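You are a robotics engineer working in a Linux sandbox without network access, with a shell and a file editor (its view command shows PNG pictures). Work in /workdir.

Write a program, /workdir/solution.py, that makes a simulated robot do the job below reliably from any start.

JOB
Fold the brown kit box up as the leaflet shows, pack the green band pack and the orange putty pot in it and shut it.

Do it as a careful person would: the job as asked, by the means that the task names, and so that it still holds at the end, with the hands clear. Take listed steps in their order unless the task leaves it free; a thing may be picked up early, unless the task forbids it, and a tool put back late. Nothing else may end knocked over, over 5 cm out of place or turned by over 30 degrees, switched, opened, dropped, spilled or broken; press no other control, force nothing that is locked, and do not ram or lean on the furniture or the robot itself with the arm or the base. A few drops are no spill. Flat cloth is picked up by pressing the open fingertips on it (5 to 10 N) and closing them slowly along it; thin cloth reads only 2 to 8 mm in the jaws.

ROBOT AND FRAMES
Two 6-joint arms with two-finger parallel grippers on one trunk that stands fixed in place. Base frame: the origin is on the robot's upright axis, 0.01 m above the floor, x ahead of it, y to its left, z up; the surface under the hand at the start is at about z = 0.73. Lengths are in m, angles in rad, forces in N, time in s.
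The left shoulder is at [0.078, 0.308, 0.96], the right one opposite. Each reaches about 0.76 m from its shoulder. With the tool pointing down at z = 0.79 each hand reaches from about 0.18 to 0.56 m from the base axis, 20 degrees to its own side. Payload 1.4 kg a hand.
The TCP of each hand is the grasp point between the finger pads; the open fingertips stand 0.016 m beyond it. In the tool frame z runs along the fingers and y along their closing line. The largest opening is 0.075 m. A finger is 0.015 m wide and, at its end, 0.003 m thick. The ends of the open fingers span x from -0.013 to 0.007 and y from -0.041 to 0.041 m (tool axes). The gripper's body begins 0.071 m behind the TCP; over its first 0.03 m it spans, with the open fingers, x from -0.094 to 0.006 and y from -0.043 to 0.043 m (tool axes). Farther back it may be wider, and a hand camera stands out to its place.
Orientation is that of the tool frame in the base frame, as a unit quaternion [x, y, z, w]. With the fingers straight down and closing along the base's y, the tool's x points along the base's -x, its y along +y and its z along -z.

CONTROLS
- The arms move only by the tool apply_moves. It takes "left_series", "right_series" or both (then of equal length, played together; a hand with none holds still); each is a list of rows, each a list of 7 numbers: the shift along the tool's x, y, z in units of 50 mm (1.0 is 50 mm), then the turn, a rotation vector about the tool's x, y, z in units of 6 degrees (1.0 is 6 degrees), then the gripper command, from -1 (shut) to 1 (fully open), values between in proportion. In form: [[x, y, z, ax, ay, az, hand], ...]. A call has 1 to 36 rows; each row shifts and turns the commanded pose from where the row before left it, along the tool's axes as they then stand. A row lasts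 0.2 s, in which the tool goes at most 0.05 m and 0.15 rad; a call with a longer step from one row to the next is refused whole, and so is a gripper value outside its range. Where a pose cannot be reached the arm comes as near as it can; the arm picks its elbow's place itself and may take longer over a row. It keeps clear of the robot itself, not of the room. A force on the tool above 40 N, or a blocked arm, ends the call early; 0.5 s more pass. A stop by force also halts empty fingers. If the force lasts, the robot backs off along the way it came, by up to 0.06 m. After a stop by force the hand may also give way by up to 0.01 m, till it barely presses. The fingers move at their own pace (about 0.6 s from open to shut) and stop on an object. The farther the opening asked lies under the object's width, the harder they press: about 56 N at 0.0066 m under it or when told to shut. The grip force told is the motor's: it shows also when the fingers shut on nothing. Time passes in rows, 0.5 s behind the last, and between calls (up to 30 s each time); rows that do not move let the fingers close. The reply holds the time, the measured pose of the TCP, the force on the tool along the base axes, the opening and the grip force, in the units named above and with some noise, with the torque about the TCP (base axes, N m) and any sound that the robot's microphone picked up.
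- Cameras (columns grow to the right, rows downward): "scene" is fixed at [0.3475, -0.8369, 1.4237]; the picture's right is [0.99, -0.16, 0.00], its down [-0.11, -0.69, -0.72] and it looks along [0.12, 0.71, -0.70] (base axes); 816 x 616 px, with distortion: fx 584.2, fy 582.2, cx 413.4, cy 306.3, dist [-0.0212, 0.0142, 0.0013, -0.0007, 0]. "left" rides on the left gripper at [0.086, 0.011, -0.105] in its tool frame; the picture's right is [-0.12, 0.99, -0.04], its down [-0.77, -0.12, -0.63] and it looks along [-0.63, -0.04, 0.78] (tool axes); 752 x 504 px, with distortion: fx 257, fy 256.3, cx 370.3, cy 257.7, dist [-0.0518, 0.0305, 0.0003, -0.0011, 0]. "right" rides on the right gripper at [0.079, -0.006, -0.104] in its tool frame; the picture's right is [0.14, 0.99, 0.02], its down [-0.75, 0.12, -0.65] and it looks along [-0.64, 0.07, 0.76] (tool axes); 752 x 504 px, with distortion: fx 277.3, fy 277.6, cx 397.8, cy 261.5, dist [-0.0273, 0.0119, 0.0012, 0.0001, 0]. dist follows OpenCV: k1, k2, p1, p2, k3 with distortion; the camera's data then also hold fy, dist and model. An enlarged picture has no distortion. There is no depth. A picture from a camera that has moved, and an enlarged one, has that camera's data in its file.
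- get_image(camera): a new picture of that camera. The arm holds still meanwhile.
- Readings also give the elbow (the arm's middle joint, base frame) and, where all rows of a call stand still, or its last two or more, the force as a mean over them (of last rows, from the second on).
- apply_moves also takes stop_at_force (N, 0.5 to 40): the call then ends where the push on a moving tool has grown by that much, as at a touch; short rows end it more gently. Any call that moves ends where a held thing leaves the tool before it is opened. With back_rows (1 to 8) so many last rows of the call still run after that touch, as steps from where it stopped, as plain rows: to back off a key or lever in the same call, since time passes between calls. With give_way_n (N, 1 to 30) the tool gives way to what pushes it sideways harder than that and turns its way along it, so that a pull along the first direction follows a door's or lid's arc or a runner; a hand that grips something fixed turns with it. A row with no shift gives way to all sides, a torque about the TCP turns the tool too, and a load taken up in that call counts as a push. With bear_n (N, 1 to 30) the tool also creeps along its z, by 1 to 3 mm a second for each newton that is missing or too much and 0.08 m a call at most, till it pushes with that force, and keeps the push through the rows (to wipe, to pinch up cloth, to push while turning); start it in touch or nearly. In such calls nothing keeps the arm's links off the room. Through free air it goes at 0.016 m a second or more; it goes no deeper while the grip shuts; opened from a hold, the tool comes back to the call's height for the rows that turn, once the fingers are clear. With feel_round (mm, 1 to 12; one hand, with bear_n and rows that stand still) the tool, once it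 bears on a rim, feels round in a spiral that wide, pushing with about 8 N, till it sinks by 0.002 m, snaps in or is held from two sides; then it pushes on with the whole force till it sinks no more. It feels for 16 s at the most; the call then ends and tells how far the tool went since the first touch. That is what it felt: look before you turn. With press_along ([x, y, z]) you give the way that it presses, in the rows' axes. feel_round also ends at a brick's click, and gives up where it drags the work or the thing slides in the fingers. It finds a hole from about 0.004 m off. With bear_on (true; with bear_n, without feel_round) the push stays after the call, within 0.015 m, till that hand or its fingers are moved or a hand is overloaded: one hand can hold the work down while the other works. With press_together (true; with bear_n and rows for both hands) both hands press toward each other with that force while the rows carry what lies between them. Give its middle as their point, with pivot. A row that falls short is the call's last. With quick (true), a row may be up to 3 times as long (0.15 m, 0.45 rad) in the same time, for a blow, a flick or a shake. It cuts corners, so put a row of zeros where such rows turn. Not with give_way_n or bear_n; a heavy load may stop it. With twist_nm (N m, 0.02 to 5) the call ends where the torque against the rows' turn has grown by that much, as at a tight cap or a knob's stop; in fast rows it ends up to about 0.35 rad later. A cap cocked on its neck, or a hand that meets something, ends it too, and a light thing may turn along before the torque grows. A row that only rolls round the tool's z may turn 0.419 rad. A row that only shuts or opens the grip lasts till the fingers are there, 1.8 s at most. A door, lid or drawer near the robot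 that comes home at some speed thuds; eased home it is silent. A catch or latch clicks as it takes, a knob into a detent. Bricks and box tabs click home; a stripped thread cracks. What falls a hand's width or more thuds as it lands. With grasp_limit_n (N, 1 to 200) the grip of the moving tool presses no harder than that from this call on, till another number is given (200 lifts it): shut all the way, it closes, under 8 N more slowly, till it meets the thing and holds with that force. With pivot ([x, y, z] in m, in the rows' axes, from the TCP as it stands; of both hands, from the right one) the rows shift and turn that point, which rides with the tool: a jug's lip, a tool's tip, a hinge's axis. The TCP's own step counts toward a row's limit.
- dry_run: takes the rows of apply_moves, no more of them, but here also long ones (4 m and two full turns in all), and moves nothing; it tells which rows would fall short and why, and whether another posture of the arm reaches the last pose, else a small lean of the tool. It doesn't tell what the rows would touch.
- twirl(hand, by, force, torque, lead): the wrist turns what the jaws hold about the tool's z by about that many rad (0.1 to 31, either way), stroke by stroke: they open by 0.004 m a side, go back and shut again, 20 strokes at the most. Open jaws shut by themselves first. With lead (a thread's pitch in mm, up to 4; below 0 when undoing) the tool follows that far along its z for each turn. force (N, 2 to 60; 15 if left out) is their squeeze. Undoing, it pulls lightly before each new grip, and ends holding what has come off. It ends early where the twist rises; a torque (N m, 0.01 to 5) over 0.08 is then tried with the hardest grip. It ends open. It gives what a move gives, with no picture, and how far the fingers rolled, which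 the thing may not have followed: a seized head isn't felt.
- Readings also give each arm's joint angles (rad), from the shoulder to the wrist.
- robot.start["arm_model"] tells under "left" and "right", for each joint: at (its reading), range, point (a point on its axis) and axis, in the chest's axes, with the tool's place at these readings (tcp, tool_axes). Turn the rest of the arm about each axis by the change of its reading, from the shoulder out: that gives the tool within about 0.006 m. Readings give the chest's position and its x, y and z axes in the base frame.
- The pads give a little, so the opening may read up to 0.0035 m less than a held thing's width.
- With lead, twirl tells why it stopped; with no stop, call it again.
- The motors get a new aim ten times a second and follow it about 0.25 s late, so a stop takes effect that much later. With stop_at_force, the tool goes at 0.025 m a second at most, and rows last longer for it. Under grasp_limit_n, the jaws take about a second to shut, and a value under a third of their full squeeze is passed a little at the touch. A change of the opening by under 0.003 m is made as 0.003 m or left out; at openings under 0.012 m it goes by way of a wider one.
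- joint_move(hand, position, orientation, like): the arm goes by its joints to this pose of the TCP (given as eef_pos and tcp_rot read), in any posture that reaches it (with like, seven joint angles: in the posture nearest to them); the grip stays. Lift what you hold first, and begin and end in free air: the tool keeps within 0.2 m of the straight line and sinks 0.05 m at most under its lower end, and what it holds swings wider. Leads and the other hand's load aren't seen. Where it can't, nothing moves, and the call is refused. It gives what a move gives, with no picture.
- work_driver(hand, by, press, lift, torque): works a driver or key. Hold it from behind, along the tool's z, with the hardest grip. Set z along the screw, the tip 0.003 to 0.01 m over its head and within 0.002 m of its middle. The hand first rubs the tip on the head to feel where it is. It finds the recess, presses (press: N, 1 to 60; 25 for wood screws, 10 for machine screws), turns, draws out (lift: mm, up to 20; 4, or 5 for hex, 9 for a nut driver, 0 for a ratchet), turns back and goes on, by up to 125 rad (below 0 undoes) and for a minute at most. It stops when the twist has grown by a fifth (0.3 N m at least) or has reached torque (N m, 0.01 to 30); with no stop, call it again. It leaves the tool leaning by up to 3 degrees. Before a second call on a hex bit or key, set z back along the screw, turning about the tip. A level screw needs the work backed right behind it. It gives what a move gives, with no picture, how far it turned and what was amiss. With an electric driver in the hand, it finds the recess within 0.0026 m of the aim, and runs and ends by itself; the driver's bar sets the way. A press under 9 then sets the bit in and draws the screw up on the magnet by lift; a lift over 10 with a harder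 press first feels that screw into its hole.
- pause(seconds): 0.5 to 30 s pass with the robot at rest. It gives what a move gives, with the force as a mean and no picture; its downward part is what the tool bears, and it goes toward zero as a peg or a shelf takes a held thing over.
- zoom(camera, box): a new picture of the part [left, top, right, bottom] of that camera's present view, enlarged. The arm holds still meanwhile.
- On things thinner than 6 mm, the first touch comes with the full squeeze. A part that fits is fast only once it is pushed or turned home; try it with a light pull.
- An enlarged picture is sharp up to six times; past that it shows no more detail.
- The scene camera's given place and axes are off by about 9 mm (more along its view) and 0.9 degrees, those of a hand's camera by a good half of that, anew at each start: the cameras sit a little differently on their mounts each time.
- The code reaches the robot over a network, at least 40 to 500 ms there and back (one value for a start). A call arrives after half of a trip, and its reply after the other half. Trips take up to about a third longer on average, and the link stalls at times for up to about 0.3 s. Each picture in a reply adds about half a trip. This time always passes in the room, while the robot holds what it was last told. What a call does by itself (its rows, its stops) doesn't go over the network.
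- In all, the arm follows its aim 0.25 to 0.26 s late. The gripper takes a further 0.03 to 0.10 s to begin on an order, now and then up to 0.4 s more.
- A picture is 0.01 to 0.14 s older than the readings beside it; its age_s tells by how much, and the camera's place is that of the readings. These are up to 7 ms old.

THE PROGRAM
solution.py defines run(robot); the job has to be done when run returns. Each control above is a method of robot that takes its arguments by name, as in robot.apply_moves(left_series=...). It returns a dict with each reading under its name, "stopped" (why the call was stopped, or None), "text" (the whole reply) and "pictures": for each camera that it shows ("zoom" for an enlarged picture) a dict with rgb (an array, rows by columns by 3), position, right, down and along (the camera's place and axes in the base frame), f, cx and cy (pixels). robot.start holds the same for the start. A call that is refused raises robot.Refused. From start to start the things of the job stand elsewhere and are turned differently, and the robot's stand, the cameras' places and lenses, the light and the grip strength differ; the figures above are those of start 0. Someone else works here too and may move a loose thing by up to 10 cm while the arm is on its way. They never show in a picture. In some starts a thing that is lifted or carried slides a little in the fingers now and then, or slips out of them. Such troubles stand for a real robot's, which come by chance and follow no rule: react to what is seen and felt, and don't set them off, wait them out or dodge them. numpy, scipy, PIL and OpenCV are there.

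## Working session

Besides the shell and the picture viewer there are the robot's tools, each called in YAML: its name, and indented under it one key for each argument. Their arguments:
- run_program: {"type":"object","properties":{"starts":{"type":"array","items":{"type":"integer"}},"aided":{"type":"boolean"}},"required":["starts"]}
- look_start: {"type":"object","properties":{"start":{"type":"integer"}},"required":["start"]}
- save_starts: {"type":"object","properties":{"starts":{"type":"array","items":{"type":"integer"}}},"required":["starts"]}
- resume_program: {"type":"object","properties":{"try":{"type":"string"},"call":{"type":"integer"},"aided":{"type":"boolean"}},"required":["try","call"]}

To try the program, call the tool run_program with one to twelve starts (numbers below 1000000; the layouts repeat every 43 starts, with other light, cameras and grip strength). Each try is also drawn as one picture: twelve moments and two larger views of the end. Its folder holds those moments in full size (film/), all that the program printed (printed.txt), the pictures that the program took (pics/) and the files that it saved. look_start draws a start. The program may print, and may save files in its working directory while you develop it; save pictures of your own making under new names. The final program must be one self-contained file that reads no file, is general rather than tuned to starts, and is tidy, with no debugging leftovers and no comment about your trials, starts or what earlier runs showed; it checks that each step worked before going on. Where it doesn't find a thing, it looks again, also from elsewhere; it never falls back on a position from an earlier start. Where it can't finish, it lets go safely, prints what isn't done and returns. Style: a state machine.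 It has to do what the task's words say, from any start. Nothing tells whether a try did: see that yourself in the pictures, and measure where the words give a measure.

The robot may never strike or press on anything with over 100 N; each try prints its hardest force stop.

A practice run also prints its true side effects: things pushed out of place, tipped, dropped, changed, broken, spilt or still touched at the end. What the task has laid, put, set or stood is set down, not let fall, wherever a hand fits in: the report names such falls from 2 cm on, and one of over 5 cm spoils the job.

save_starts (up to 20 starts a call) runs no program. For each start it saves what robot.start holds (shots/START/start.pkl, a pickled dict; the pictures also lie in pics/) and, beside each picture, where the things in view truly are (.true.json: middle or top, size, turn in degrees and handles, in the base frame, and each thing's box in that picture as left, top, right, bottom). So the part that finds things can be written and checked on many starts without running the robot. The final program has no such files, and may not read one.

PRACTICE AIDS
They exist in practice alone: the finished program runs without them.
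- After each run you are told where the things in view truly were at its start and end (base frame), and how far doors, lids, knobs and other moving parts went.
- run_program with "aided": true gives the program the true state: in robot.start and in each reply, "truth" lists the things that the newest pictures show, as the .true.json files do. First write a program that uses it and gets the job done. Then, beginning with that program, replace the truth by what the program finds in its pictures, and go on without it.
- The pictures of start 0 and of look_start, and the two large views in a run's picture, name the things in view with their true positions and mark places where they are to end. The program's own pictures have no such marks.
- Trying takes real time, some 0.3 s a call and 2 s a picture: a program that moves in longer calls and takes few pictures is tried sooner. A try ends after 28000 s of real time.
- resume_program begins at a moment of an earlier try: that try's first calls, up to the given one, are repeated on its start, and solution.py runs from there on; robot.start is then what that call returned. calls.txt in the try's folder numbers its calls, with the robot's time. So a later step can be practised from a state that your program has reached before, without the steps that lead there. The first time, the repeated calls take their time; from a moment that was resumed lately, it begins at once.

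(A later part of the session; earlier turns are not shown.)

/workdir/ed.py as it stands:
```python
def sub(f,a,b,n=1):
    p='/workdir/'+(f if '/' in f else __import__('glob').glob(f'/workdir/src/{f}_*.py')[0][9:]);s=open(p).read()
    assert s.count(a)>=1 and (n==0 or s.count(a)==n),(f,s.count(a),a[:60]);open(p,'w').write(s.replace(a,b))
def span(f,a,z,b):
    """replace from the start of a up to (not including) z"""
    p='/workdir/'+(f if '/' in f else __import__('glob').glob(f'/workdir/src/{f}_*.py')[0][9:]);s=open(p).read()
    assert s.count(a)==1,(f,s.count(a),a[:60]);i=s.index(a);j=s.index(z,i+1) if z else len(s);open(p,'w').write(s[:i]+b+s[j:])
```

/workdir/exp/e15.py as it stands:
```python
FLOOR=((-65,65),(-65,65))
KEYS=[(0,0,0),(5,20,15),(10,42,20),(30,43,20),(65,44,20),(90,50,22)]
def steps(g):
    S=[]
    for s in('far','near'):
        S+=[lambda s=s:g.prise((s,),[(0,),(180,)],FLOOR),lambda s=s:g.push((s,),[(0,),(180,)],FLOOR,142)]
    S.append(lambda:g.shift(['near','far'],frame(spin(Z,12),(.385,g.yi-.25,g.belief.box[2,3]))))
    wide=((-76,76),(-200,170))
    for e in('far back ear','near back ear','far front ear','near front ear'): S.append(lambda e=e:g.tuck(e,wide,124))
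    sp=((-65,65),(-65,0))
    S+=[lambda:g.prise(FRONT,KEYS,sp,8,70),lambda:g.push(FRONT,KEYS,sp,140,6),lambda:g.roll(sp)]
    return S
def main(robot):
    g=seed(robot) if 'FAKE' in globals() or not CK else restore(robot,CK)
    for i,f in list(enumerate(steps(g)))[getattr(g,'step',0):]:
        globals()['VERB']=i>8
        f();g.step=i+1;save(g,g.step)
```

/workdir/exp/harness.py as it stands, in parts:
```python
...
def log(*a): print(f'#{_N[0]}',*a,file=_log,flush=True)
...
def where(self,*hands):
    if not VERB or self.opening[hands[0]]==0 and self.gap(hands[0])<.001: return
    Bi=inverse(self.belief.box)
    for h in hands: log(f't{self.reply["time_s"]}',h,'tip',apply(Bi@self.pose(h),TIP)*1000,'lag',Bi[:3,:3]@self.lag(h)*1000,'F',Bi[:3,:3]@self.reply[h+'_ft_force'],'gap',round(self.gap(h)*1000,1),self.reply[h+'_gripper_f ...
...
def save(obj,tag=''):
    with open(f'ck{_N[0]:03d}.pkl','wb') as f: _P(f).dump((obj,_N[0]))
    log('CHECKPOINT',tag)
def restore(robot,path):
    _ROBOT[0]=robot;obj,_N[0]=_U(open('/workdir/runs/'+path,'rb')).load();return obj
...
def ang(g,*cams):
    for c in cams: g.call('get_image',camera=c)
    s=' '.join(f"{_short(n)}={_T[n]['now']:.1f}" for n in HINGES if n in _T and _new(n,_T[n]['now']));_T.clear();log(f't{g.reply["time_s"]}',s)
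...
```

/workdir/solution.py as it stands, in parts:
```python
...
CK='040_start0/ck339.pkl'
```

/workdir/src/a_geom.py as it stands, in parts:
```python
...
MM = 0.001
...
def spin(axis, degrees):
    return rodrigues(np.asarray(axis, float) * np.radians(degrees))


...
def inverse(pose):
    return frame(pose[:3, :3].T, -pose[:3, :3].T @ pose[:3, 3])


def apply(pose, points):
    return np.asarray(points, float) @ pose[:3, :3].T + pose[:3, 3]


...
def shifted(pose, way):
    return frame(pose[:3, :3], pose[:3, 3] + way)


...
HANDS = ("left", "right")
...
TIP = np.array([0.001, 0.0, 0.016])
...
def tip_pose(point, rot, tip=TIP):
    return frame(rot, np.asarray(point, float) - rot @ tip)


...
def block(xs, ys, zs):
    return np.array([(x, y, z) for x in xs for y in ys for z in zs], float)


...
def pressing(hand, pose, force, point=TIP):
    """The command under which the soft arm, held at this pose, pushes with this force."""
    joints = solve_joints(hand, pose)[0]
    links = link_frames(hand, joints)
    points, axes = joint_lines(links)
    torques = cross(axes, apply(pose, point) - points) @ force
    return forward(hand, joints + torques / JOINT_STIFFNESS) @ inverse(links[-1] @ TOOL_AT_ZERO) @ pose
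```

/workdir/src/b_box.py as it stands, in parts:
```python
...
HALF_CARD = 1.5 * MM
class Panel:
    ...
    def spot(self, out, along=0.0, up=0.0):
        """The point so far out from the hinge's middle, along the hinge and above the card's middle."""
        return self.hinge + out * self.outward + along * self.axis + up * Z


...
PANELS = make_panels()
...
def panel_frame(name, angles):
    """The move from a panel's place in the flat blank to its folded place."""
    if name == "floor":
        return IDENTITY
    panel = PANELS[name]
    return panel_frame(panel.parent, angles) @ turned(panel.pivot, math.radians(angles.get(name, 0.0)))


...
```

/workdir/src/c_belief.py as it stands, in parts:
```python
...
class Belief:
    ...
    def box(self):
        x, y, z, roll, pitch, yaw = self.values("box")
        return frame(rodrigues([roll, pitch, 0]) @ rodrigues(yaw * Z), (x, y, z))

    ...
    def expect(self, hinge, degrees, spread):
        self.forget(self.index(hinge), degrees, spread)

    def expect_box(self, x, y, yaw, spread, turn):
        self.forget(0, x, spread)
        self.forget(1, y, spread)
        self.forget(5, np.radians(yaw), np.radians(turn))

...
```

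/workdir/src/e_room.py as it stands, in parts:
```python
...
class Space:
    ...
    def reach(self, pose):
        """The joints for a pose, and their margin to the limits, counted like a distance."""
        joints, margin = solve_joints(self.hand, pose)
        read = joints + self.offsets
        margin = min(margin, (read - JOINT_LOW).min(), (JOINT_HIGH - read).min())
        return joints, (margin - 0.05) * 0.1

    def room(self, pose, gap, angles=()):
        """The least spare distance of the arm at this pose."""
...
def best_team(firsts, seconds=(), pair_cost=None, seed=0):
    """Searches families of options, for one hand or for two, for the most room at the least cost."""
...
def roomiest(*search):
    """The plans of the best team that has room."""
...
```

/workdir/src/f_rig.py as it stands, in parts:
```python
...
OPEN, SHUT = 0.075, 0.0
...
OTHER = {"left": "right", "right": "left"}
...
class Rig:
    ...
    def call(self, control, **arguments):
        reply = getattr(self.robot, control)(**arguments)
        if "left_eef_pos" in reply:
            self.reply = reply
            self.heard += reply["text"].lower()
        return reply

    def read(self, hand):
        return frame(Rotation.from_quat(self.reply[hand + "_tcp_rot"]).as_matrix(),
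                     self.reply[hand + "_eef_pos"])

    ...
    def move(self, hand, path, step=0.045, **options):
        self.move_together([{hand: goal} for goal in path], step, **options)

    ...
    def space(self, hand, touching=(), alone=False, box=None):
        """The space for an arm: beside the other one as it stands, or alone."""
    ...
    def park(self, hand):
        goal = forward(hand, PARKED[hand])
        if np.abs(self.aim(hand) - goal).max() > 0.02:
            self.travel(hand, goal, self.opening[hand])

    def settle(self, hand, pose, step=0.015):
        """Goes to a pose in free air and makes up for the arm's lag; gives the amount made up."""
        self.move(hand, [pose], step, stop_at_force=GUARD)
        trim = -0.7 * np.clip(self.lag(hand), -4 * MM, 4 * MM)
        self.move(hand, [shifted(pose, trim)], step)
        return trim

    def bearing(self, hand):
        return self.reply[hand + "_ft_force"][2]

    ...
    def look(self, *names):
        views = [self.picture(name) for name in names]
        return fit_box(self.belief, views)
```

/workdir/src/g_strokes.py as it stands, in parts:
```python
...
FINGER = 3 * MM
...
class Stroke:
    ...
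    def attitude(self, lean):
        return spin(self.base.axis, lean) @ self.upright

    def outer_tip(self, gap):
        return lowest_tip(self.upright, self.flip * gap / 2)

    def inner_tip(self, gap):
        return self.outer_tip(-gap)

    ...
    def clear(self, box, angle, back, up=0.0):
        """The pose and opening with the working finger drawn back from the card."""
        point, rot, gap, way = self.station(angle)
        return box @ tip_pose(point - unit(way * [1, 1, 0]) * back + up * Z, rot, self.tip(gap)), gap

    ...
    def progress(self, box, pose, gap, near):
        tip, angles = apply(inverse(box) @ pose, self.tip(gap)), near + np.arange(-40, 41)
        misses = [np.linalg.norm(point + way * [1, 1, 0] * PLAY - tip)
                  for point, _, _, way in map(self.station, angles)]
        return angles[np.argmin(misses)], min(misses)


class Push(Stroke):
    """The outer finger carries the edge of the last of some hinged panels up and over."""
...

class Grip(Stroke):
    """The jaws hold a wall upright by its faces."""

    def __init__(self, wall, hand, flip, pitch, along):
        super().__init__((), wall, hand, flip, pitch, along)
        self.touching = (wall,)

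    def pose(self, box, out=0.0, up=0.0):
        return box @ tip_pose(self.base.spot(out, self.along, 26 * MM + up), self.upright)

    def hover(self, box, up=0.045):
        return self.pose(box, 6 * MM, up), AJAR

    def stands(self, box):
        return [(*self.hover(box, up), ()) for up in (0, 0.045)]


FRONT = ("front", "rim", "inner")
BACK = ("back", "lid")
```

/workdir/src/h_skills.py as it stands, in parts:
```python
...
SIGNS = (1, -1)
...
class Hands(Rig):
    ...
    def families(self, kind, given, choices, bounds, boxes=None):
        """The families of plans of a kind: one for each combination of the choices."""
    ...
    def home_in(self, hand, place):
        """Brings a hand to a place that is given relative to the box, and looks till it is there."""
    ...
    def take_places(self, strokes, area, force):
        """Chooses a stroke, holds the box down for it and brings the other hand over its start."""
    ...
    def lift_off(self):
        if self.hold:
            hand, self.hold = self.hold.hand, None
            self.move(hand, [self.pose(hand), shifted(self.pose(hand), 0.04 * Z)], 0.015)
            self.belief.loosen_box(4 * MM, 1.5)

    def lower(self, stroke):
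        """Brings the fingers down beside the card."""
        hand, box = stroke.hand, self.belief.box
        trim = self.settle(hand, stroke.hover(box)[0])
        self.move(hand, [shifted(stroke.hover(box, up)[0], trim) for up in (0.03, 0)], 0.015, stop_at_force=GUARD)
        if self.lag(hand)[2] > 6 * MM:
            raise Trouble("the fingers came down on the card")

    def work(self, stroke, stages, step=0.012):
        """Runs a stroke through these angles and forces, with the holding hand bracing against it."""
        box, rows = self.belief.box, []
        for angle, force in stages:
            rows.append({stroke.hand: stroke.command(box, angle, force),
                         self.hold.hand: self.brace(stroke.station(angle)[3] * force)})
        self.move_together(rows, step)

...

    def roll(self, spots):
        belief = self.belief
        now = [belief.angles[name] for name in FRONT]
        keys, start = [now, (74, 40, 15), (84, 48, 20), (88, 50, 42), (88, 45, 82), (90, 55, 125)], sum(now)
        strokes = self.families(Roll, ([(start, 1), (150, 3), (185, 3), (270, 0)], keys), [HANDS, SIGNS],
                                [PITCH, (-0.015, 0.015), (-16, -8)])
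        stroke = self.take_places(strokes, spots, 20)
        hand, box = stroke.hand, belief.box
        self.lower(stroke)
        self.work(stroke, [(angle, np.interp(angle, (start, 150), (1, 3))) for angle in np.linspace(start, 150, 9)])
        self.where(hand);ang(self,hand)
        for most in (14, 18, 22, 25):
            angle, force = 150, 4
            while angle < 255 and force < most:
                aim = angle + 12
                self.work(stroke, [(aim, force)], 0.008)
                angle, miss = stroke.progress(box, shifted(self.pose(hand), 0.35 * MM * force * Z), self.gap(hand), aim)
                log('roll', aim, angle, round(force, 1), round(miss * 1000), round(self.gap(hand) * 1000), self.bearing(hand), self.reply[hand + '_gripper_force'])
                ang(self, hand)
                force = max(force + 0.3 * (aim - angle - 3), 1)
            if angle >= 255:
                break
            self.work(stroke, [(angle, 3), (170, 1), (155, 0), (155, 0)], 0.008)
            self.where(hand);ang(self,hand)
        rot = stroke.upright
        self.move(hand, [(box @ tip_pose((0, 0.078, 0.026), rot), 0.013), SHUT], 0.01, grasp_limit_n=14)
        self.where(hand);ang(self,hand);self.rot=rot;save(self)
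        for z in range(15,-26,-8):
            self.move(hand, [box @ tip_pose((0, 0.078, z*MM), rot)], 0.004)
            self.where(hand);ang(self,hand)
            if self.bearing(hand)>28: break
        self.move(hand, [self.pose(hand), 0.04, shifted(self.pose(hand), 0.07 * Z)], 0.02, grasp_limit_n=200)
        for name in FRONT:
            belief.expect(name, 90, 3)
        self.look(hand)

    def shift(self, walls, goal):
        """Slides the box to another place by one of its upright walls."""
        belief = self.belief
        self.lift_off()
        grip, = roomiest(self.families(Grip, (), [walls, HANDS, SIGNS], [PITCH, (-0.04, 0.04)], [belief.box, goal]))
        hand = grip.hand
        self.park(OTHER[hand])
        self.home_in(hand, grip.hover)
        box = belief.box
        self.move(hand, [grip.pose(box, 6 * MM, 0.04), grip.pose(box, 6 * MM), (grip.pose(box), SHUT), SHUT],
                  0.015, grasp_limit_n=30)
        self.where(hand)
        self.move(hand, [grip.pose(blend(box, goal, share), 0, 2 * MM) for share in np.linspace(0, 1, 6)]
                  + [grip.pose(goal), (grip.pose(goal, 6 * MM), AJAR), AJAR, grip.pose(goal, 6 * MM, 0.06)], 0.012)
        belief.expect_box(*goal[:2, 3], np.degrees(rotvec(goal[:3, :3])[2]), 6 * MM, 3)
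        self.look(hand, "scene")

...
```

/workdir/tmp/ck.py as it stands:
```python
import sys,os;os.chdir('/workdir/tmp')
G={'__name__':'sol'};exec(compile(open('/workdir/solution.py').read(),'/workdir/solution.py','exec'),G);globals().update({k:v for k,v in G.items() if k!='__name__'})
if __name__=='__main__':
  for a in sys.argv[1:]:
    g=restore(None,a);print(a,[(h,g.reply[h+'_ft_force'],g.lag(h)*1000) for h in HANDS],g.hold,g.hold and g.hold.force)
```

```bash
cd /workdir && ./L
```

```text
/workdir/runs/044_start0
#340 roomiest 4.5 27 Pinch left front at-28 f1 p-38 g0 Hold right [68 77] lean [8 -11] x [0.1 1]
#342 t576.1 left tip [-30.4 79.7 29] lag [-2.6 1.7 -1.1] F [-1.2 2.1 -0.8] gap 8.7 13.1 tilt [-34.7 -0.2]
#343 fit l29/110 box [383 -150 735] 11.1 d [25 6 1] -1 tilt1 front=90/90 rim=57/58 inner=122/121 near=88/88 nfe=90/90 nbe=73/72 far=88/88 ffe=90 fbe=72/72
#345 fit r31/79 box [383 -147 735] 10.9 d [25 9 1] 0 
#355 Traceback (most recent call last): >run:1598 >main:1634 >land:1029
<run_path>.Trouble: the fingertips met nothing
```

```bash
cd /workdir && cat > exp/e17.py <<'E'
def main(robot):
    g=restore(robot,CK);b=g.belief;h='left';g.call('pause',seconds=.5)
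    for n,v in zip(FRONT+('near','far','near front ear','far front ear'),(90,55,122,86,86,90,90)): b.expect(n,v,1)
    P=lambda z,p=25:b.box@tip_pose((-.06,.078,z*MM),spin(Y,p)@g.rot)
    sp=g.space(h,FRONT + ("near front ear", "far front ear"))
    log([round(sp.room(p,.013)*1000) for p in(P(32,0),P(32),P(15))],sp.reach(P(15)))
    g.move(h,[.013,.013,P(30,0),P(30)],.015);g.where(h);ang(g,h)
    for z in range(24,-26,-5):
        g.move(h,[P(z)],.005);g.where(h);ang(g,h)
        if g.bearing(h)>28: break
    g.move(h,[g.pose(h),.04,.04],.02,grasp_limit_n=200);ang(g,h)
    g.move('left',[shifted(g.pose('left'),.07*Z)],.02);g.look('left');g.step=12;save(g)
E
./mk exp/e17.py 040_start0/ck339.pkl
```

```text
(no output)
```

resume_program:
  try: "040_start0"
  call: 339
  aided: true

```text
start 0: the program ran to its end; ended at 579 s after 19 calls; force stops 0; side effects: kit box is still touched; kit box inner is still touched; kit box roll is still touched; picture: runs/045_start0/film.png
truly, at the start (base frame, m): brown kit box middle [0.387, -0.178, 0.732], turned -168.0 degrees; green band pack middle [0.556, 0.026, 0.749], turned 94.0 degrees; brown kit box inside top [0.388, -0.18, 0.733], turned -168.0 degrees; orange putty pot middle [0.591, -0.101, 0.752], turned 96.0 degrees; blue lead middle [0.452, 0.393, 0.743]; brown kit box right side middle [0.272, -0.202, 0.732], turned to -0.0 degrees (shut 90.0, open 0.0); red lead middle [0.452, 0.361, 0.743]; brown kit box back wall middle [0.409, -0.284, 0.732], turned to 0.0 degrees (shut 90.0, open 0.0); brown kit box right back ear middle [0.294, -0.307, 0.732], turned to -0.0 degrees (shut 90.0, open 0.0); black lead middle [0.453, 0.33, 0.743]; brown kit box front wall middle [0.366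, -0.072, 0.732], turned to 0.1 degrees (shut 90.0, open 0.0); brown kit box right front ear middle [0.25, -0.097, 0.732], turned to 0.1 degrees (shut 90.0, open 0.0); blue plug middle [0.223, 0.39, 0.747], turned 90.0 degrees; red plug middle [0.224, 0.359, 0.747], turned -88.0 degrees; yellow lead middle [0.453, 0.299, 0.743]; brown kit box wall top middle [0.36, -0.043, 0.732], turned to 0.0 degrees (shut 90.0, open 0.0)
truly, at the end (base frame, m): brown kit box middle [0.384, -0.158, 0.732], turned -161.0 degrees; green band pack middle [0.556, 0.026, 0.749], turned 94.0 degrees; brown kit box inside top [0.384, -0.159, 0.733], turned -161.0 degrees; orange putty pot middle [0.591, -0.101, 0.752], turned 96.0 degrees; brown kit box front wall middle [0.357, -0.08, 0.758], turned to 89.5 degrees (shut 90.0, open 0.0); brown kit box inner wall middle [0.36, -0.091, 0.763], turned to 114.6 degrees (shut 90.0, open 0.0); brown kit box wall top middle [0.357, -0.083, 0.787], turned to 52.5 degrees (shut 90.0, open 0.0); brown kit box back wall middle [0.419, -0.26, 0.732], turned to 0.0 degrees (shut 90.0, open 0.0); brown kit box right front ear middle [0.298, -0.104, 0.759], turned to 89.5 degrees (shut 90.0, open 0.0); brown kit box right back ear middle [0.351, -0.261, 0.759], turned to 72.5 degrees (shut 90.0, open 0.0); brown kit box left back ear middle [0.473, -0.219, 0.759], turned to 71.8 degrees (shut 90.0, open 0.0); brown kit box right side middle [0.296, -0.188, 0.758], turned to 87.9 degrees (shut 90.0, open 0.0); brown kit box left side middle [0.471, -0.127, 0.758], turned to 87.9 degrees (shut 90.0, open 0.0); brown kit box lid middle [0.453, -0.357, 0.732], turned to -0.0 degrees (shut 90.0, open 0.0); brown kit box right lid wing middle [0.353,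 -0.396, 0.732], turned to 0.0 degrees (shut 90.0, open 0.0); brown kit box left lid wing middle [0.556, -0.325, 0.732], turned to 0.1 degrees (shut 90.0, open 0.0)
truly, parts that move: brown kit box right side turns from 90 (shut) to 0 (open) degrees: -0 at the start, -0 to 87.9 on the way, 87.9 at the end; brown kit box back wall turns from 90 (shut) to 0 (open) degrees: 0 at the start, 0 to 0.8 on the way, 0 at the end; brown kit box right back ear turns from 90 (shut) to 0 (open) degrees: -0 at the start, -0 to 72.6 on the way, 72.5 at the end; brown kit box front wall turns from 90 (shut) to 0 (open) degrees: 0.1 at the start, 0.1 to 90.5 on the way, 89.5 at the end; brown kit box right front ear turns from 90 (shut) to 0 (open) degrees: 0.1 at the start, 0.1 to 90 on the way, 89.5 at the end; brown kit box wall top turns from 90 (shut) to 0 (open) degrees: 0 at the start, 0 to 58.1 on the way, 52.5 at the end; brown kit box inner wall turns from 90 (shut) to 0 (open) degrees: 121.3 at the start, 95.6 to 121.3 on the way, 114.6 at the end; brown kit box left back ear turns from 90 (shut) to 0 (open) degrees: 71.8 at the start, 71.8 to 71.8 on the way, 71.8 at the end
```

```bash
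cd /workdir && ./L
```

```text
/workdir/runs/045_start0
#340 [-1, -10, -12] (array([-0.8, 1.4, -1 , 1.4, -0.3, -1]), np.float64(-0.008159123779444296))
#341 t568.3 left tip [-39.8 63.8 19] lag [30.6 -29.9 2] F [2.3 -5.4 17.8] gap 12.2 5.3 tilt [16.8 2.3] front=90.5 rim=56.7 inner=120.9 near=87.7 nfe=90.0 nbe=72.5 far=87.7 fbe=71.8
#343 t569.4 left tip [-44.6 69.2 16.1] lag [24.7 -22.8 3.5] F [1.1 0.3 16.3] gap 11.8 4.4 tilt [18.3 1.6] 
#345 t570.7 left tip [-45.2 69.6 14.7] lag [23.3 -21.3 6.2] F [0.6 -1.3 18.2] gap 11.8 4.6 tilt [18.6 1.1] 
#347 t571.8 left tip [-45.7 70.4 14] lag [22.4 -19.9 9.9] F [1.5 -0.2 23] gap 11.8 3.5 tilt [18.5 1.3] 
#349 t573.0 left tip [-45.8 70.9 11.5] lag [22 -18.9 11.9] F [0.7 -0.7 26.2] gap 11.8 4.4 tilt [18.7 1.1] 
#351 t574.1 left tip [-46.5 72 8.6] lag [21.2 -17.6 13.8] F [1.2 1.7 27.4] gap 11.8 3.6 tilt [18.9 0.8] 
#353 t575.6 left tip [-46.8 72.1 7.9] lag [20.9 -17.6 18] F [2.8 -1.4 32] gap 11.8 4.2 tilt [19 0.7]  front=87.5 rim=51.9 inner=95.6
#358 fit l101/101 box [369 -162 735] 18.0 d [-15 -4 3] -1 inner=115/115 ffe=90
#358 CHECKPOINT 
```

```bash
cd /workdir && cat > exp/e17.py <<'E'
def main(robot):
    g=restore(robot,CK);b=g.belief;h='left';g.call('pause',seconds=.5)
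    def P(lean,z,f=0):
        rot=spin(PANELS['inner'].axis,-lean)@g.rot
        gap=.0097*np.cos(np.radians(lean))+(.057-z*MM)*np.sin(np.radians(lean))
        return pressing(h,b.box@tip_pose((0,.083,z*MM),rot,TIP+gap/2*Y),-f*Z),gap
    g.move(h,[.012,(P(8,22)[0],.017),(P(25,20)[0],.026)],.01);g.where(h);ang(g,h)
    g.move(h,[SHUT,SHUT],grasp_limit_n=25);g.where(h);ang(g,h)
    for lean,f in((25,8),(25,16),(20,16),(15,16),(10,16),(5,16),(0,16),(-4,16)):
        g.move(h,[P(lean,20,f)[0]],.008);g.where(h);ang(g,h)
        if g.bearing(h)>30: break
    g.move(h,[g.pose(h),.04,.04],.02,grasp_limit_n=200);ang(g,h)
    g.move('left',[shifted(g.pose('left'),.07*Z)],.02);g.look('left');g.step=12;save(g)
E
./mk exp/e17.py 040_start0/ck339.pkl
```

```text
(no output)
```

resume_program:
  try: "040_start0"
  call: 339
  aided: true

```text
start 0: the program ran to its end; ended at 586 s after 25 calls; force stops 0; side effects: kit box is still touched; kit box inner is still touched; picture: runs/046_start0/film.png
truly, at the start (base frame, m): brown kit box middle [0.387, -0.178, 0.732], turned -168.0 degrees; green band pack middle [0.556, 0.026, 0.749], turned 94.0 degrees; brown kit box inside top [0.388, -0.18, 0.733], turned -168.0 degrees; orange putty pot middle [0.591, -0.101, 0.752], turned 96.0 degrees; blue lead middle [0.452, 0.393, 0.743]; brown kit box right side middle [0.272, -0.202, 0.732], turned to -0.0 degrees (shut 90.0, open 0.0); red lead middle [0.452, 0.361, 0.743]; brown kit box back wall middle [0.409, -0.284, 0.732], turned to 0.0 degrees (shut 90.0, open 0.0); brown kit box right back ear middle [0.294, -0.307, 0.732], turned to -0.0 degrees (shut 90.0, open 0.0); black lead middle [0.453, 0.33, 0.743]; brown kit box front wall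 middle [0.366, -0.072, 0.732], turned to 0.1 degrees (shut 90.0, open 0.0); brown kit box right front ear middle [0.25, -0.097, 0.732], turned to 0.1 degrees (shut 90.0, open 0.0); blue plug middle [0.223, 0.39, 0.747], turned 90.0 degrees; red plug middle [0.224, 0.359, 0.747], turned -88.0 degrees; yellow lead middle [0.453, 0.299, 0.743]; brown kit box wall top middle [0.36, -0.043, 0.732], turned to 0.0 degrees (shut 90.0, open 0.0)
truly, at the end (base frame, m): brown kit box middle [0.399, -0.15, 0.732], turned -168.0 degrees; green band pack middle [0.556, 0.026, 0.749], turned 94.0 degrees; brown kit box inside top [0.4, -0.152, 0.733], turned -168.0 degrees; orange putty pot middle [0.591, -0.101, 0.752], turned 96.0 degrees; brown kit box wall top middle [0.38, -0.058, 0.786], turned to 36.5 degrees (shut 90.0, open 0.0); brown kit box inner wall middle [0.385, -0.085, 0.784], turned to 78.6 degrees (shut 90.0, open 0.0); brown kit box back wall middle [0.421, -0.256, 0.732], turned to 0.0 degrees (shut 90.0, open 0.0); brown kit box front wall middle [0.381, -0.064, 0.757], turned to 75.2 degrees (shut 90.0, open 0.0); brown kit box right back ear middle [0.353, -0.249, 0.76], turned to 72.6 degrees (shut 90.0, open 0.0); brown kit box right front ear middle [0.32, -0.086, 0.76], turned to 87.8 degrees (shut 90.0, open 0.0); brown kit box left back ear middle [0.481, -0.222, 0.76], turned to 71.8 degrees (shut 90.0, open 0.0); brown kit box left front ear middle [0.445, -0.059, 0.76], turned to 87.8 degrees (shut 90.0, open 0.0); brown kit box right side middle [0.308, -0.169, 0.758], turned to 86.4 degrees (shut 90.0, open 0.0); brown kit box left side middle [0.49, -0.131, 0.758], turned to 86.4 degrees (shut 90.0, open 0.0); brown kit box lid middle [0.442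, -0.357, 0.732], turned to -0.0 degrees (shut 90.0, open 0.0); brown kit box right lid wing middle [0.338, -0.382, 0.732], turned to 0.0 degrees (shut 90.0, open 0.0)
truly, parts that move: brown kit box right side turns from 90 (shut) to 0 (open) degrees: -0 at the start, -0 to 87.9 on the way, 86.4 at the end; brown kit box back wall turns from 90 (shut) to 0 (open) degrees: 0 at the start, 0 to 0.8 on the way, 0 at the end; brown kit box right back ear turns from 90 (shut) to 0 (open) degrees: -0 at the start, -0 to 72.6 on the way, 72.6 at the end; brown kit box front wall turns from 90 (shut) to 0 (open) degrees: 0.1 at the start, 0.1 to 90.5 on the way, 75.2 at the end; brown kit box right front ear turns from 90 (shut) to 0 (open) degrees: 0.1 at the start, 0.1 to 90 on the way, 87.8 at the end; brown kit box wall top turns from 90 (shut) to 0 (open) degrees: 0 at the start, 0 to 60.3 on the way, 36.5 at the end; brown kit box inner wall turns from 90 (shut) to 0 (open) degrees: 121.3 at the start, 78.6 to 121.3 on the way, 78.6 at the end; brown kit box left back ear turns from 90 (shut) to 0 (open) degrees: 71.8 at the start, 71.8 to 71.8 on the way, 71.8 at the end
```

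```bash
cd /workdir && ./L
```

```text
/workdir/runs/046_start0
#341 t567.4 left tip [1 71 24.8] lag [1 -1 -0.3] F [0.8 -2.6 0.3] gap 26.2 2.0 tilt [-2.5 23.9] front=88.2 rim=43.9 inner=105.1 near=87.3 nfe=89.4 nbe=72.6 far=87.3 fbe=71.8
#343 t569.1 left tip [0.6 72.2 24] lag [0.6 0.2 -1.2] F [3.9 -5.6 -0.6] gap 20.5 21.5 tilt [-2.5 23.7] inner=115.4
#345 t570.9 left tip [1 74.7 21.3] lag [3.2 -18.9 13.1] F [-1.8 -0.7 6.8] gap 20.5 21.5 tilt [-2.6 23.2] 
#347 t572.8 left tip [-0 77.2 19.1] lag [5 -39.3 25.7] F [-0.2 -5.1 16.4] gap 20.1 21.6 tilt [-2.3 22.2] 
#349 t574.5 left tip [-0.4 77.8 18.4] lag [2.1 -33.9 21.8] F [-1.3 -1.6 14.1] gap 17.9 20.9 tilt [-2.3 17.8] rim=52.0
#351 t576.1 left tip [-1.1 77.6 18] lag [-1.3 -28.3 18.9] F [3 -4.2 17.3] gap 15.2 21.0 tilt [-2.5 13.5] 
#353 t577.8 left tip [0.5 77.6 17.5] lag [-2.5 -21.8 16.4] F [2.9 -4.4 18.6] gap 12.5 22.3 tilt [-2.6 8.8] rim=55.2 inner=119.2
#355 t579.6 left tip [1.2 78 17.5] lag [-4.5 -14.2 15.2] F [0.4 -1.9 17.4] gap 9.9 22.4 tilt [-2.5 4.2] front=90.5 rim=58.1
#357 t581.5 left tip [1.2 77.4 17.5] lag [-7.3 -7.2 14.9] F [2.6 -3.2 18.2] gap 8.7 21.0 tilt [-2.4 -0.2] 
#359 t582.6 left tip [0.9 76.2 17.4] lag [-9.7 -2.1 15.4] F [-1.1 4.8 16.6] gap 9.1 22.3 tilt [-2 -3.1] rim=60.3 front=88.4 rim=47.9 inner=104.6
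#364 fit l82/150 box [386 -151 735] 11.3 d [-13 -1 3] -1 front=76/76 rim=36/36 inner=79/79 ffe=82
#364 CHECKPOINT 
```

```bash
cd /workdir && python3 - <<'E'
from ed import *
sub('g','class Grip(Stroke):','''class Flatten(Stroke):
    """Shut fingertips on the ridge of the rolled wall bring it upright and press its rim level."""

    def __init__(self, stages, keys, hand, flip, pitch, along, turn):
        super().__init__(stages, "rim", hand, flip, pitch, along)
        self.keys, self.hinges, self.touching = np.array(keys, float), FRONT, FRONT + FRONT_EARS
        self.rot = spin(Z, turn) @ self.upright
        self.cost += max(45 - abs(turn), 0) * 0.3 * MM
        self.text += f" t{turn:.0f}"

    angles = Push.angles

    def tip(self, gap):
        return TIP

    def station(self, angle):
        ridge = apply(panel_frame("rim", self.angles(angle)), self.base.spot(self.base.length, self.along))
        return ridge + HALF_CARD * Z, self.rot, SHUT, -Z

    def hover(self, box, up=0.035):
        return self.clear(box, self.stages[0][0], 0, up + 6 * MM)


class Grip(Stroke):''')
sub('g','FRONT + ("near front ear", "far front ear")','FRONT + FRONT_EARS')
sub('g','BACK = (','FRONT_EARS = ("near front ear", "far front ear")\nBACK = (')
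span('h','        rot = stroke.upright\n','    def shift(','''        self.move(hand, [(box @ tip_pose((0, 0.078, 0.02), stroke.upright), 0.013), SHUT, SHUT], 0.01, grasp_limit_n=20)
        self.call("pause", seconds=4)
        self.where(hand);ang(self,hand)
        self.move(hand, [stroke.clear(box, angle, 0) for angle in range(260, 150, -15)] + [stroke.clear(box, 150, 0, 0.04)],
                  0.01, grasp_limit_n=200)
        for name in FRONT:
            belief.expect(name, 90, 3)
        self.look(hand)

    def flatten(self, spots):
        belief = self.belief
        front, rim, inner = now = [belief.angles[name] for name in FRONT]
        keys = [now, (90, rim + 10, inner), (90, 90, inner)]
        start, upright, level = map(sum, keys)
        strokes = self.families(Flatten, ([(start, 3), (level, 28)], keys), [HANDS, SIGNS],
                                [(-12, 12), (-0.03, 0.03), (-90, 90)])
        stroke = self.take_places(strokes, spots, 15)
        hand = stroke.hand
        self.lower(stroke)
        self.work(stroke, [(angle, 4) for angle in np.linspace(start, upright, 6)], 0.008)
        self.move(hand, [pressing(hand, stroke.clear(belief.box, upright, 0)[0], belief.box[:3, :3] @ (0, -2, -6))], 0.008)
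        log(apply(inverse(belief.box) @ self.pose(hand), TIP) * 1000, self.bearing(hand));ang(self,hand)
        for force in (8, 14, 20, 26, 30):
            self.move(hand, [pressing(hand, stroke.clear(belief.box, level, 0)[0], belief.box[:3, :3] @ (0, -2, -force))], 0.008)
            log(apply(inverse(belief.box) @ self.pose(hand), TIP) * 1000, self.bearing(hand));ang(self,hand)
        self.move(hand, [self.pose(hand), stroke.hover(belief.box)], 0.01)
        self.look(hand)

''')
sub('h',"keys, start = [now, (74, 40, 15), (84, 48, 20), (88, 50, 42), (88, 45, 82), (90, 55, 125)], sum(now)","""start = sum(now)
        keys = [now] + [key for key in ((74, 40, 15), (84, 48, 20), (88, 50, 42), (88, 45, 82), (90, 55, 125))
                        if sum(key) > start + 15]""")
sub('h',"np.interp(angle, (start, 150), (1, 3))) for angle in np.linspace(start, 150, 9)]","np.interp(angle, (70, 150), (1, 3))) for angle in np.linspace(start, max(start, 150), 9)]")
sub('h',"angle, force = 150, 4","angle, force = max(start, 150), 4")
E
cat > exp/e17.py <<'E'
def main(robot):
    g=restore(robot,CK);g.call('pause',seconds=.5);sp=((-65,65),(-200,0))
    g.flatten(sp);save(g);g.roll(sp);g.step=12;save(g)
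E
./mk exp/e17.py 040_start0/ck353.pkl
```

```text
(no output)
```

resume_program:
  try: "040_start0"
  call: 353
  aided: true

```text
start 0: the program ran to its end; ended at 677 s after 75 calls; force stops 0; side effects: kit box lid is still touched; picture: runs/047_start0/film.png
truly, at the start (base frame, m): brown kit box middle [0.387, -0.178, 0.732], turned -168.0 degrees; green band pack middle [0.556, 0.026, 0.749], turned 94.0 degrees; brown kit box inside top [0.388, -0.18, 0.733], turned -168.0 degrees; orange putty pot middle [0.591, -0.101, 0.752], turned 96.0 degrees; blue lead middle [0.452, 0.393, 0.743]; brown kit box right side middle [0.272, -0.202, 0.732], turned to -0.0 degrees (shut 90.0, open 0.0); red lead middle [0.452, 0.361, 0.743]; brown kit box back wall middle [0.409, -0.284, 0.732], turned to 0.0 degrees (shut 90.0, open 0.0); brown kit box right back ear middle [0.294, -0.307, 0.732], turned to -0.0 degrees (shut 90.0, open 0.0); black lead middle [0.453, 0.33, 0.743]; brown kit box front wall middle [0.366, -0.072, 0.732], turned to 0.1 degrees (shut 90.0, open 0.0); brown kit box right front ear middle [0.25, -0.097, 0.732], turned to 0.1 degrees (shut 90.0, open 0.0); blue plug middle [0.223, 0.39, 0.747], turned 90.0 degrees; red plug middle [0.224, 0.359, 0.747], turned -88.0 degrees; yellow lead middle [0.453, 0.299, 0.743]; brown kit box wall top middle [0.36, -0.043, 0.732], turned to 0.0 degrees (shut 90.0, open 0.0)
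truly, at the end (base frame, m): brown kit box middle [0.4, -0.151, 0.732], turned -168.0 degrees; green band pack middle [0.556, 0.026, 0.749], turned 94.0 degrees; brown kit box inside top [0.401, -0.153, 0.733], turned -168.0 degrees; orange putty pot middle [0.591, -0.101, 0.752], turned 96.0 degrees; brown kit box right lid wing middle [0.338, -0.383, 0.732], turned to 0.1 degrees (shut 90.0, open 0.0); brown kit box lid middle [0.443, -0.358, 0.732], turned to 0.1 degrees (shut 90.0, open 0.0); brown kit box inner wall middle [0.377, -0.037, 0.78], turned to 70.7 degrees (shut 90.0, open 0.0); brown kit box wall top middle [0.374, -0.022, 0.757], turned to 34.5 degrees (shut 90.0, open 0.0); brown kit box front wall middle [0.379, -0.047, 0.743], turned to 24.8 degrees (shut 90.0, open 0.0); brown kit box right front ear middle [0.315, -0.082, 0.764], turned to 78.0 degrees (shut 90.0, open 0.0); brown kit box back wall middle [0.422, -0.257, 0.732], turned to -0.1 degrees (shut 90.0, open 0.0); brown kit box left front ear middle [0.451, -0.056, 0.764], turned to 80.9 degrees (shut 90.0, open 0.0); brown kit box right back ear middle [0.349, -0.25, 0.764], turned to 72.6 degrees (shut 90.0, open 0.0); brown kit box lid flap middle [0.462, -0.454, 0.732], turned to 0.3 degrees (shut 90.0, open 0.0); brown kit box right side middle [0.305, -0.171, 0.758], turned to 77.2 degrees (shut 90.0, open 0.0); brown kit box left side middle [0.496, -0.132, 0.758], turned to 77.6 degrees (shut 90.0, open 0.0)
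truly, parts that move: brown kit box right side turns from 90 (shut) to 0 (open) degrees: -0 at the start, -0 to 92.1 on the way, 77.2 at the end; brown kit box back wall turns from 90 (shut) to 0 (open) degrees: 0 at the start, -0.1 to 0.8 on the way, -0.1 at the end; brown kit box right back ear turns from 90 (shut) to 0 (open) degrees: -0 at the start, -0 to 72.6 on the way, 72.6 at the end; brown kit box front wall turns from 90 (shut) to 0 (open) degrees: 0.1 at the start, -0 to 90.7 on the way, 24.8 at the end; brown kit box right front ear turns from 90 (shut) to 0 (open) degrees: 0.1 at the start, 0.1 to 132.7 on the way, 78 at the end; brown kit box wall top turns from 90 (shut) to 0 (open) degrees: 0 at the start, 0 to 61.5 on the way, 34.5 at the end; brown kit box inner wall turns from 90 (shut) to 0 (open) degrees: 121.3 at the start, 53.5 to 121.3 on the way, 70.7 at the end; brown kit box left back ear turns from 90 (shut) to 0 (open) degrees: 71.8 at the start, 71.8 to 71.8 on the way, 71.8 at the end
```

```bash
cd /workdir && ./L
```

```text
/workdir/runs/047_start0
#354 roomiest 20.2 0 Flatten left rim at-0 f1 p1 t46 g0 Hold right [-60 -196] lean [0 1] x [0.5 0.8]
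#358 fit r90/90 box [388 -154 735] 11.5 d [-12 -3 3] 0 front=66 rim=34 inner=71/71 near=79/79 nfe=79/79 nbe=73/73 far=79/79 ffe=85 fbe=72/72
#366 fit l111/126 box [389 -153 736] 11.3 d [-11 -2 4] -1 front=54/53
#371 [-2.1 80.2 58.1] 3.9 front=75.3 inner=68.7 nfe=108.6
#373 [-2.3 78.5 56.6] 12.9 front=77.4 near=81.2 nfe=111.8 far=81.2
#375 [-2.1 77.8 54.9] 18.2 rim=41.1 inner=62.0 nfe=115.3
#377 [-2.5 77.7 53.3] 25.6 rim=44.1 inner=59.0
#379 [-3.9 79 48.5] 28.7 front=79.9 rim=47.3 inner=55.6 near=83.3 nfe=117.6 far=83.3
#381 [-3.2 80.2 45.7] 31.2 rim=49.4 inner=53.5
#384 fit l105/116 box [388 -152 736] 11.1 d [-12 -1 4] -1 front=54/53 rim=34/35 inner=65/65 near=80/79 nfe=79/79 far=79/79
#384 CHECKPOINT 
#384 roomiest 19.5 -3 Roll left inner at-6 f1 p-3 g0 Hold right [-60 -196] lean [0 1] x [0.5 0.8]
#386 fit l146/147 box [387 -153 736] 10.8 d [-13 -2 4] -1 
#390 t639.0 left tip [-0.5 98 64.5] lag [-1 -1.6 3] F [-0.5 0.1 0.8] gap 27.0 0.0 tilt [-2.8 10.3] 
#392 roll 165.60418522334317 161.60418522334317 4 3 44 1.6 0.0 front=59.3 inner=69.9 nfe=85.2
#394 roll 173.60418522334317 169.60418522334317 4.3 3 55 3.6 0.0 front=68.6 nfe=98.4
#396 roll 181.60418522334317 177.60418522334317 4.6 4 63 5.7 0.4 front=76.9 nfe=110.5 far=81.0
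#398 roll 189.60418522334317 187.60418522334317 4.9 2 60 5.4 0.1 front=81.2 near=83.2 nfe=117.1 far=83.2
#400 roll 199.60418522334317 190.60418522334317 4.6 2 57 7.0 1.5 front=84.8 near=85.9 nfe=122.8 far=85.7
#402 roll 202.60418522334317 194.60418522334317 6.4 3 54 7.6 1.9 front=87.8 near=88.7 nfe=127.9 far=88.3
#404 roll 206.60418522334317 195.60418522334317 7.9 4 55 9.3 1.1 nfe=131.0
#406 roll 207.60418522334317 197.60418522334317 10.3 5 52 13.4 1.7 front=90.6 near=92.1 far=91.6
#408 roll 209.60418522334317 200.60418522334317 12.4 3 52 16.7 3.5 rim=32.3 inner=72.3
#410 t655.6 left tip [-1 94.5 63.3] lag [-1 1.9 -2.5] F [4 -5.9 -1.8] gap 29.3 0.1 tilt [-2.7 10.6] front=53.6 near=78.9 nfe=79.5 far=78.8
#412 roll 165.60418522334317 163.60418522334317 4 1 44 2.5 0.4 front=56.5 nfe=83.2
#414 roll 175.60418522334317 169.60418522334317 3.7 8 57 3.6 0.9 front=50.9 nfe=78.0
#416 roll 181.60418522334317 170.60418522334317 4.6 14 63 3.0 0.5 front=44.8
#418 roll 182.60418522334317 169.60418522334317 7.0 17 63 3.0 0.7 front=41.7
#420 roll 181.60418522334317 221.60418522334317 10.0 17 63 3.1 0.7 front=36.0
#422 roll 233.60418522334317 270.60418522334317 1 14 36 6.8 26.2 front=21.8 rim=40.8 inner=64.6
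#425 t671.9 left tip [-2.1 114.2 22.7] lag [-2.4 36.8 0.9] F [2 7.7 5.2] gap 14.8 15.9 tilt [-2.6 -8] front=-0.0 rim=44.3 inner=84.0
#428 fit l202/207 box [387 -153 736] 11.3 d [-13 -2 4] -1 front=25/25 rim=35/34 inner=71/71 ffe=81/81
#428 CHECKPOINT 
```

```bash
cd /workdir && cat > tmp/p1.py <<'E'
import os;os.environ["OMP_NUM_THREADS"]=os.environ["OPENBLAS_NUM_THREADS"]="1"
exec(open('/workdir/tmp/ck.py').read().split("if __name__")[0])
class Press(Hold):
    touching = FRONT + FRONT_EARS+('near','far')
    def __init__(self, hand, force, x, yaw, lx, ly):
        super().__init__(hand, force, x, 0.076, yaw, lx, ly)
        self.local = shifted(self.local, 0.054 * Z);self.cost*=.5
    def hover(s,box): return shifted(box@s.local,.015*Z),0
class Pinch(Stroke):
    touching = FRONT + FRONT_EARS
    def __init__(s,hand,flip,pitch,along,lean):
        super().__init__((),'inner',hand,flip,pitch,along);s.lean=lean;s.text+=f' l{lean:.0f}'
    def stands(s, box):
        l=np.radians(s.lean);gap=.0097*np.cos(l)+.035*np.sin(abs(l))
        return [(box@(tip_pose((s.along,.083,.022),s.attitude(-s.lean),s.outer_tip(gap)) if l>0 else tip_pose((s.along,.073,.022),s.attitude(-s.lean),s.inner_tip(gap))),gap,())]
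def job(a):
    (x,y,yaw),hand,leans=a
    g=restore(None,'040_start0/ck339.pkl');b=g.belief;b.expect_box(x,y,yaw,.001,.1)
    g.obstacles={'left':(block((0,1),(y+.255,1),(0,g.table+.125)),(-.02,0))}
    for n,v in zip(FRONT+('near','far')+FRONT_EARS,(90,55,122,88,88,90,90)): b.expect(n,v,1)
    t=min((best_team(g.families(Pinch,(hand,),[SIGNS],[(-25,25),(-.06,.06),leans]),g.families(Press,(OTHER[hand],28),[],[(-.08,.08),(-180,180),(-35,35),(-35,35)]),lambda *a:0,seed=s) for s in range(3)),key=cost_of)
    return f'{a} {t.room*1000:.0f}/{t.cost*1000:.0f} '+str([o.plan for o in t.options])
from multiprocessing import Pool
for o in Pool(2).imap(job,list(itertools.product([(.385,-.15,12),(.385,-.04,12),(.42,-.15,-10)],HANDS,[(-25,0),(0,30)]))): print(o)
E
time python3 tmp/p1.py
```

```text
((0.385, -0.15, 12), 'left', (-25, 0)) -0/31 [Pinch left inner at-46 f-1 p-5 l0 g0, Hold right [80. 76.] lean [  8. -31.] x [-1. -0.]]
((0.385, -0.15, 12), 'left', (0, 30)) 16/5 [Pinch left inner at37 f1 p-8 l28 g0, Hold right [-29.  76.] lean [-14. -19.] x [-0.6  0.8]]
((0.385, -0.15, 12), 'right', (-25, 0)) 18/6 [Pinch right inner at-40 f1 p-9 l-25 g0, Hold left [80. 76.] lean [14. 30.] x [-0.9 -0.1]]
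((0.385, -0.15, 12), 'right', (0, 30)) -17/76 [Pinch right inner at30 f1 p-1 l0 g0, Hold left [-31.  76.] lean [-11.  33.] x [-0.8 -0.6]]
((0.385, -0.04, 12), 'left', (-25, 0)) -4/39 [Pinch left inner at-31 f-1 p-19 l0 g0, Hold right [80. 76.] lean [ -6. -29.] x [-1.  -0.1]]
((0.385, -0.04, 12), 'left', (0, 30)) 17/2 [Pinch left inner at12 f1 p1 l30 g0, Hold right [-80.  76.] lean [  3. -21.] x [-0.6  0.7]]
((0.385, -0.04, 12), 'right', (-25, 0)) 18/7 [Pinch right inner at-18 f1 p-19 l-25 g0, Hold left [80. 76.] lean [16. 28.] x [-0.9  0.3]]
((0.385, -0.04, 12), 'right', (0, 30)) 13/12 [Pinch right inner at-17 f1 p-17 l6 g0, Hold left [80. 76.] lean [21. 32.] x [-0.7  0.7]]
((0.42, -0.15, -10), 'left', (-25, 0)) 6/27 [Pinch left inner at-58 f1 p-25 l-25 g0, Hold right [80. 76.] lean [  2. -24.] x [-0.3  0.9]]
((0.42, -0.15, -10), 'left', (0, 30)) 18/2 [Pinch left inner at9 f1 p-3 l30 g0, Hold right [-68.  76.] lean [ -8. -18.] x [-0.5  0.8]]
((0.42, -0.15, -10), 'right', (-25, 0)) 19/4 [Pinch right inner at-7 f1 p-2 l-23 g0, Hold left [-64.  76.] lean [-16.  29.] x [-0.7 -0.7]]
((0.42, -0.15, -10), 'right', (0, 30)) 6/24 [Pinch right inner at35 f1 p6 l0 g0, Hold left [-80.  76.] lean [-32.  17.] x [0.2 1. ]]
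real	0m10.591s
user	0m18.409s
sys	0m0.243s
```

```bash
cd /workdir && python3 - <<'E'
from ed import *
span('g','class Flatten(Stroke):','class Grip(Stroke):','''class Clasp(Stroke):
    """The jaws keep the rolled wall together; the hand leans outwards to bare the rim."""

    def __init__(self, hand, flip, pitch, along, lean):
        super().__init__((), "inner", hand, flip, pitch, along)
        self.touching, self.lean, self.pitch = FRONT + FRONT_EARS, lean, pitch
        self.text += f" l{lean:.0f}"

    def place(self, box, lean, height=20 * MM):
        gap = 10 * MM + (0.057 - height) * np.sin(np.radians(lean))
        spot = self.along, PANELS["front"].hinge[1] + HALF_CARD, height
        return box @ tip_pose(spot, self.attitude(-lean), self.outer_tip(gap)), gap

    def stands(self, box):
        return [(*self.place(box, self.lean), ROLLED)]


class Press(Hold):
    """The flat ends of shut fingers press the ridge of the rolled wall down."""

    def __init__(self, hand, force, x, *attitude):
        super().__init__(hand, force, x, 0.076, *attitude)
        rot = self.local[:3, :3]
        self.touching, self.tip, self.local = FRONT + FRONT_EARS, TIP, tip_pose(self.spot + 0.058 * Z, rot)
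        breadth = np.abs(rot[1, :2]) @ (11 * MM, 2 * FINGER)
        self.cost = self.cost / 2 + 4 * (12 * MM - breadth) + 0.1 * max(abs(rot[1, 2]) - 0.3, 0)

    def stands(self, box):
        return [(pose, gap, ROLLED, *commands) for pose, gap, _, *commands in super().stands(box)]


''')
sub('g','BACK = (','ROLLED = {"front": 89, "rim": 47, "inner": 105, "near": 87, "far": 87, "near front ear": 90, "far front ear": 90}\nBACK = (')
span('h','    def roll(self, spots):','    def shift(','''    def roll(self, spots):
        """Rolls the inner wall over the ears, and keeps it there till its tabs have clicked."""
        belief = self.belief
        clasp, press = roomiest(
            self.families(Clasp, ("left",), [SIGNS], [(-20, 20), (-0.025, 0.025), (15, 31)]),
            self.families(Press, ("right", 27), [], [(-0.072, 0.072), (-180, 180), (-30, 30), (-30, 30)]), lambda *_: 0)
        now = [belief.angles[name] for name in FRONT]
        keys, start = [now, (74, 40, 15), (84, 48, 20), (88, 50, 42), (88, 45, 82), (90, 55, 125)], sum(now)
        given = [(start, 1), (150, 3), (185, 3), (270, 0)], keys, clasp.hand, clasp.flip, clasp.pitch, clasp.along
        stroke = self.take_places(self.families(Roll, given, [], [(-16, -8)]), spots, 18)
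        hand, box = stroke.hand, belief.box
        self.lower(stroke)
        self.work(stroke, [(angle, np.interp(angle, (start, 150), (1, 3))) for angle in np.linspace(start, 150, 9)])
        self.where(hand);ang(self,hand)
        for most in (14, 18, 22, 25):
            angle, force = 150, 4
            while angle < 240 and force < most:
                aim = angle + 12
                self.work(stroke, [(aim, force)], 0.008)
                angle, miss = stroke.progress(box, shifted(self.pose(hand), 0.35 * MM * force * Z), self.gap(hand), aim)
                log('drive', aim, angle, round(force, 1), round(miss * 1000))
                force = max(force + 0.3 * (aim - angle - 3), 1)
            ang(self, hand)
            if angle >= 240:
                break
            self.work(stroke, [(angle, 3), (170, 1), (155, 0), (155, 0)], 0.008)
            self.where(hand);ang(self,hand)
        for name, value in ROLLED.items():
            belief.expect(name, value, 2)
        self.move(hand, [clasp.place(box, clasp.lean)], 0.01)
        self.where(hand);ang(self,hand)
        self.clasp,self.press=clasp,press;save(self)
        self.clinch(clasp, press)

    def clinch(self, clasp, press):
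        belief, hand, other = self.belief, clasp.hand, press.hand
        self.lift_off()
        self.home_in(other, press.hover)
        pose = belief.box @ press.local
        trim = self.settle(other, shifted(pose, 9 * MM * Z))
        for force in (3, 10, 18, press.force):
            self.move(other, [pressing(other, shifted(pose, trim - 0.2 * MM * force * Z), -force * Z)], 0.008)
            log(apply(inverse(belief.box) @ self.pose(other), TIP) * 1000, self.bearing(other));ang(self,other)
        self.call("pause", seconds=4);ang(self,other)
        self.move(other, [pose, press.hover(belief.box)], 0.012);ang(self,other)
        self.park(other)
        self.move(hand, [clasp.place(belief.box, lean) for lean in (20, 10, 3)] + [SHUT, SHUT], 0.01, grasp_limit_n=25)
        self.where(hand);ang(self,hand)
        self.move(hand, [0.02, 0.02], grasp_limit_n=200)
        self.where(hand);ang(self,hand)

''')
sub('exp/e15.py',"lambda:g.roll(sp)","lambda:g.roll(((-65,65),(-200,0)))")
E
./mk exp/e15.py 036_start0/ck284.pkl
```

```text
(no output)
```

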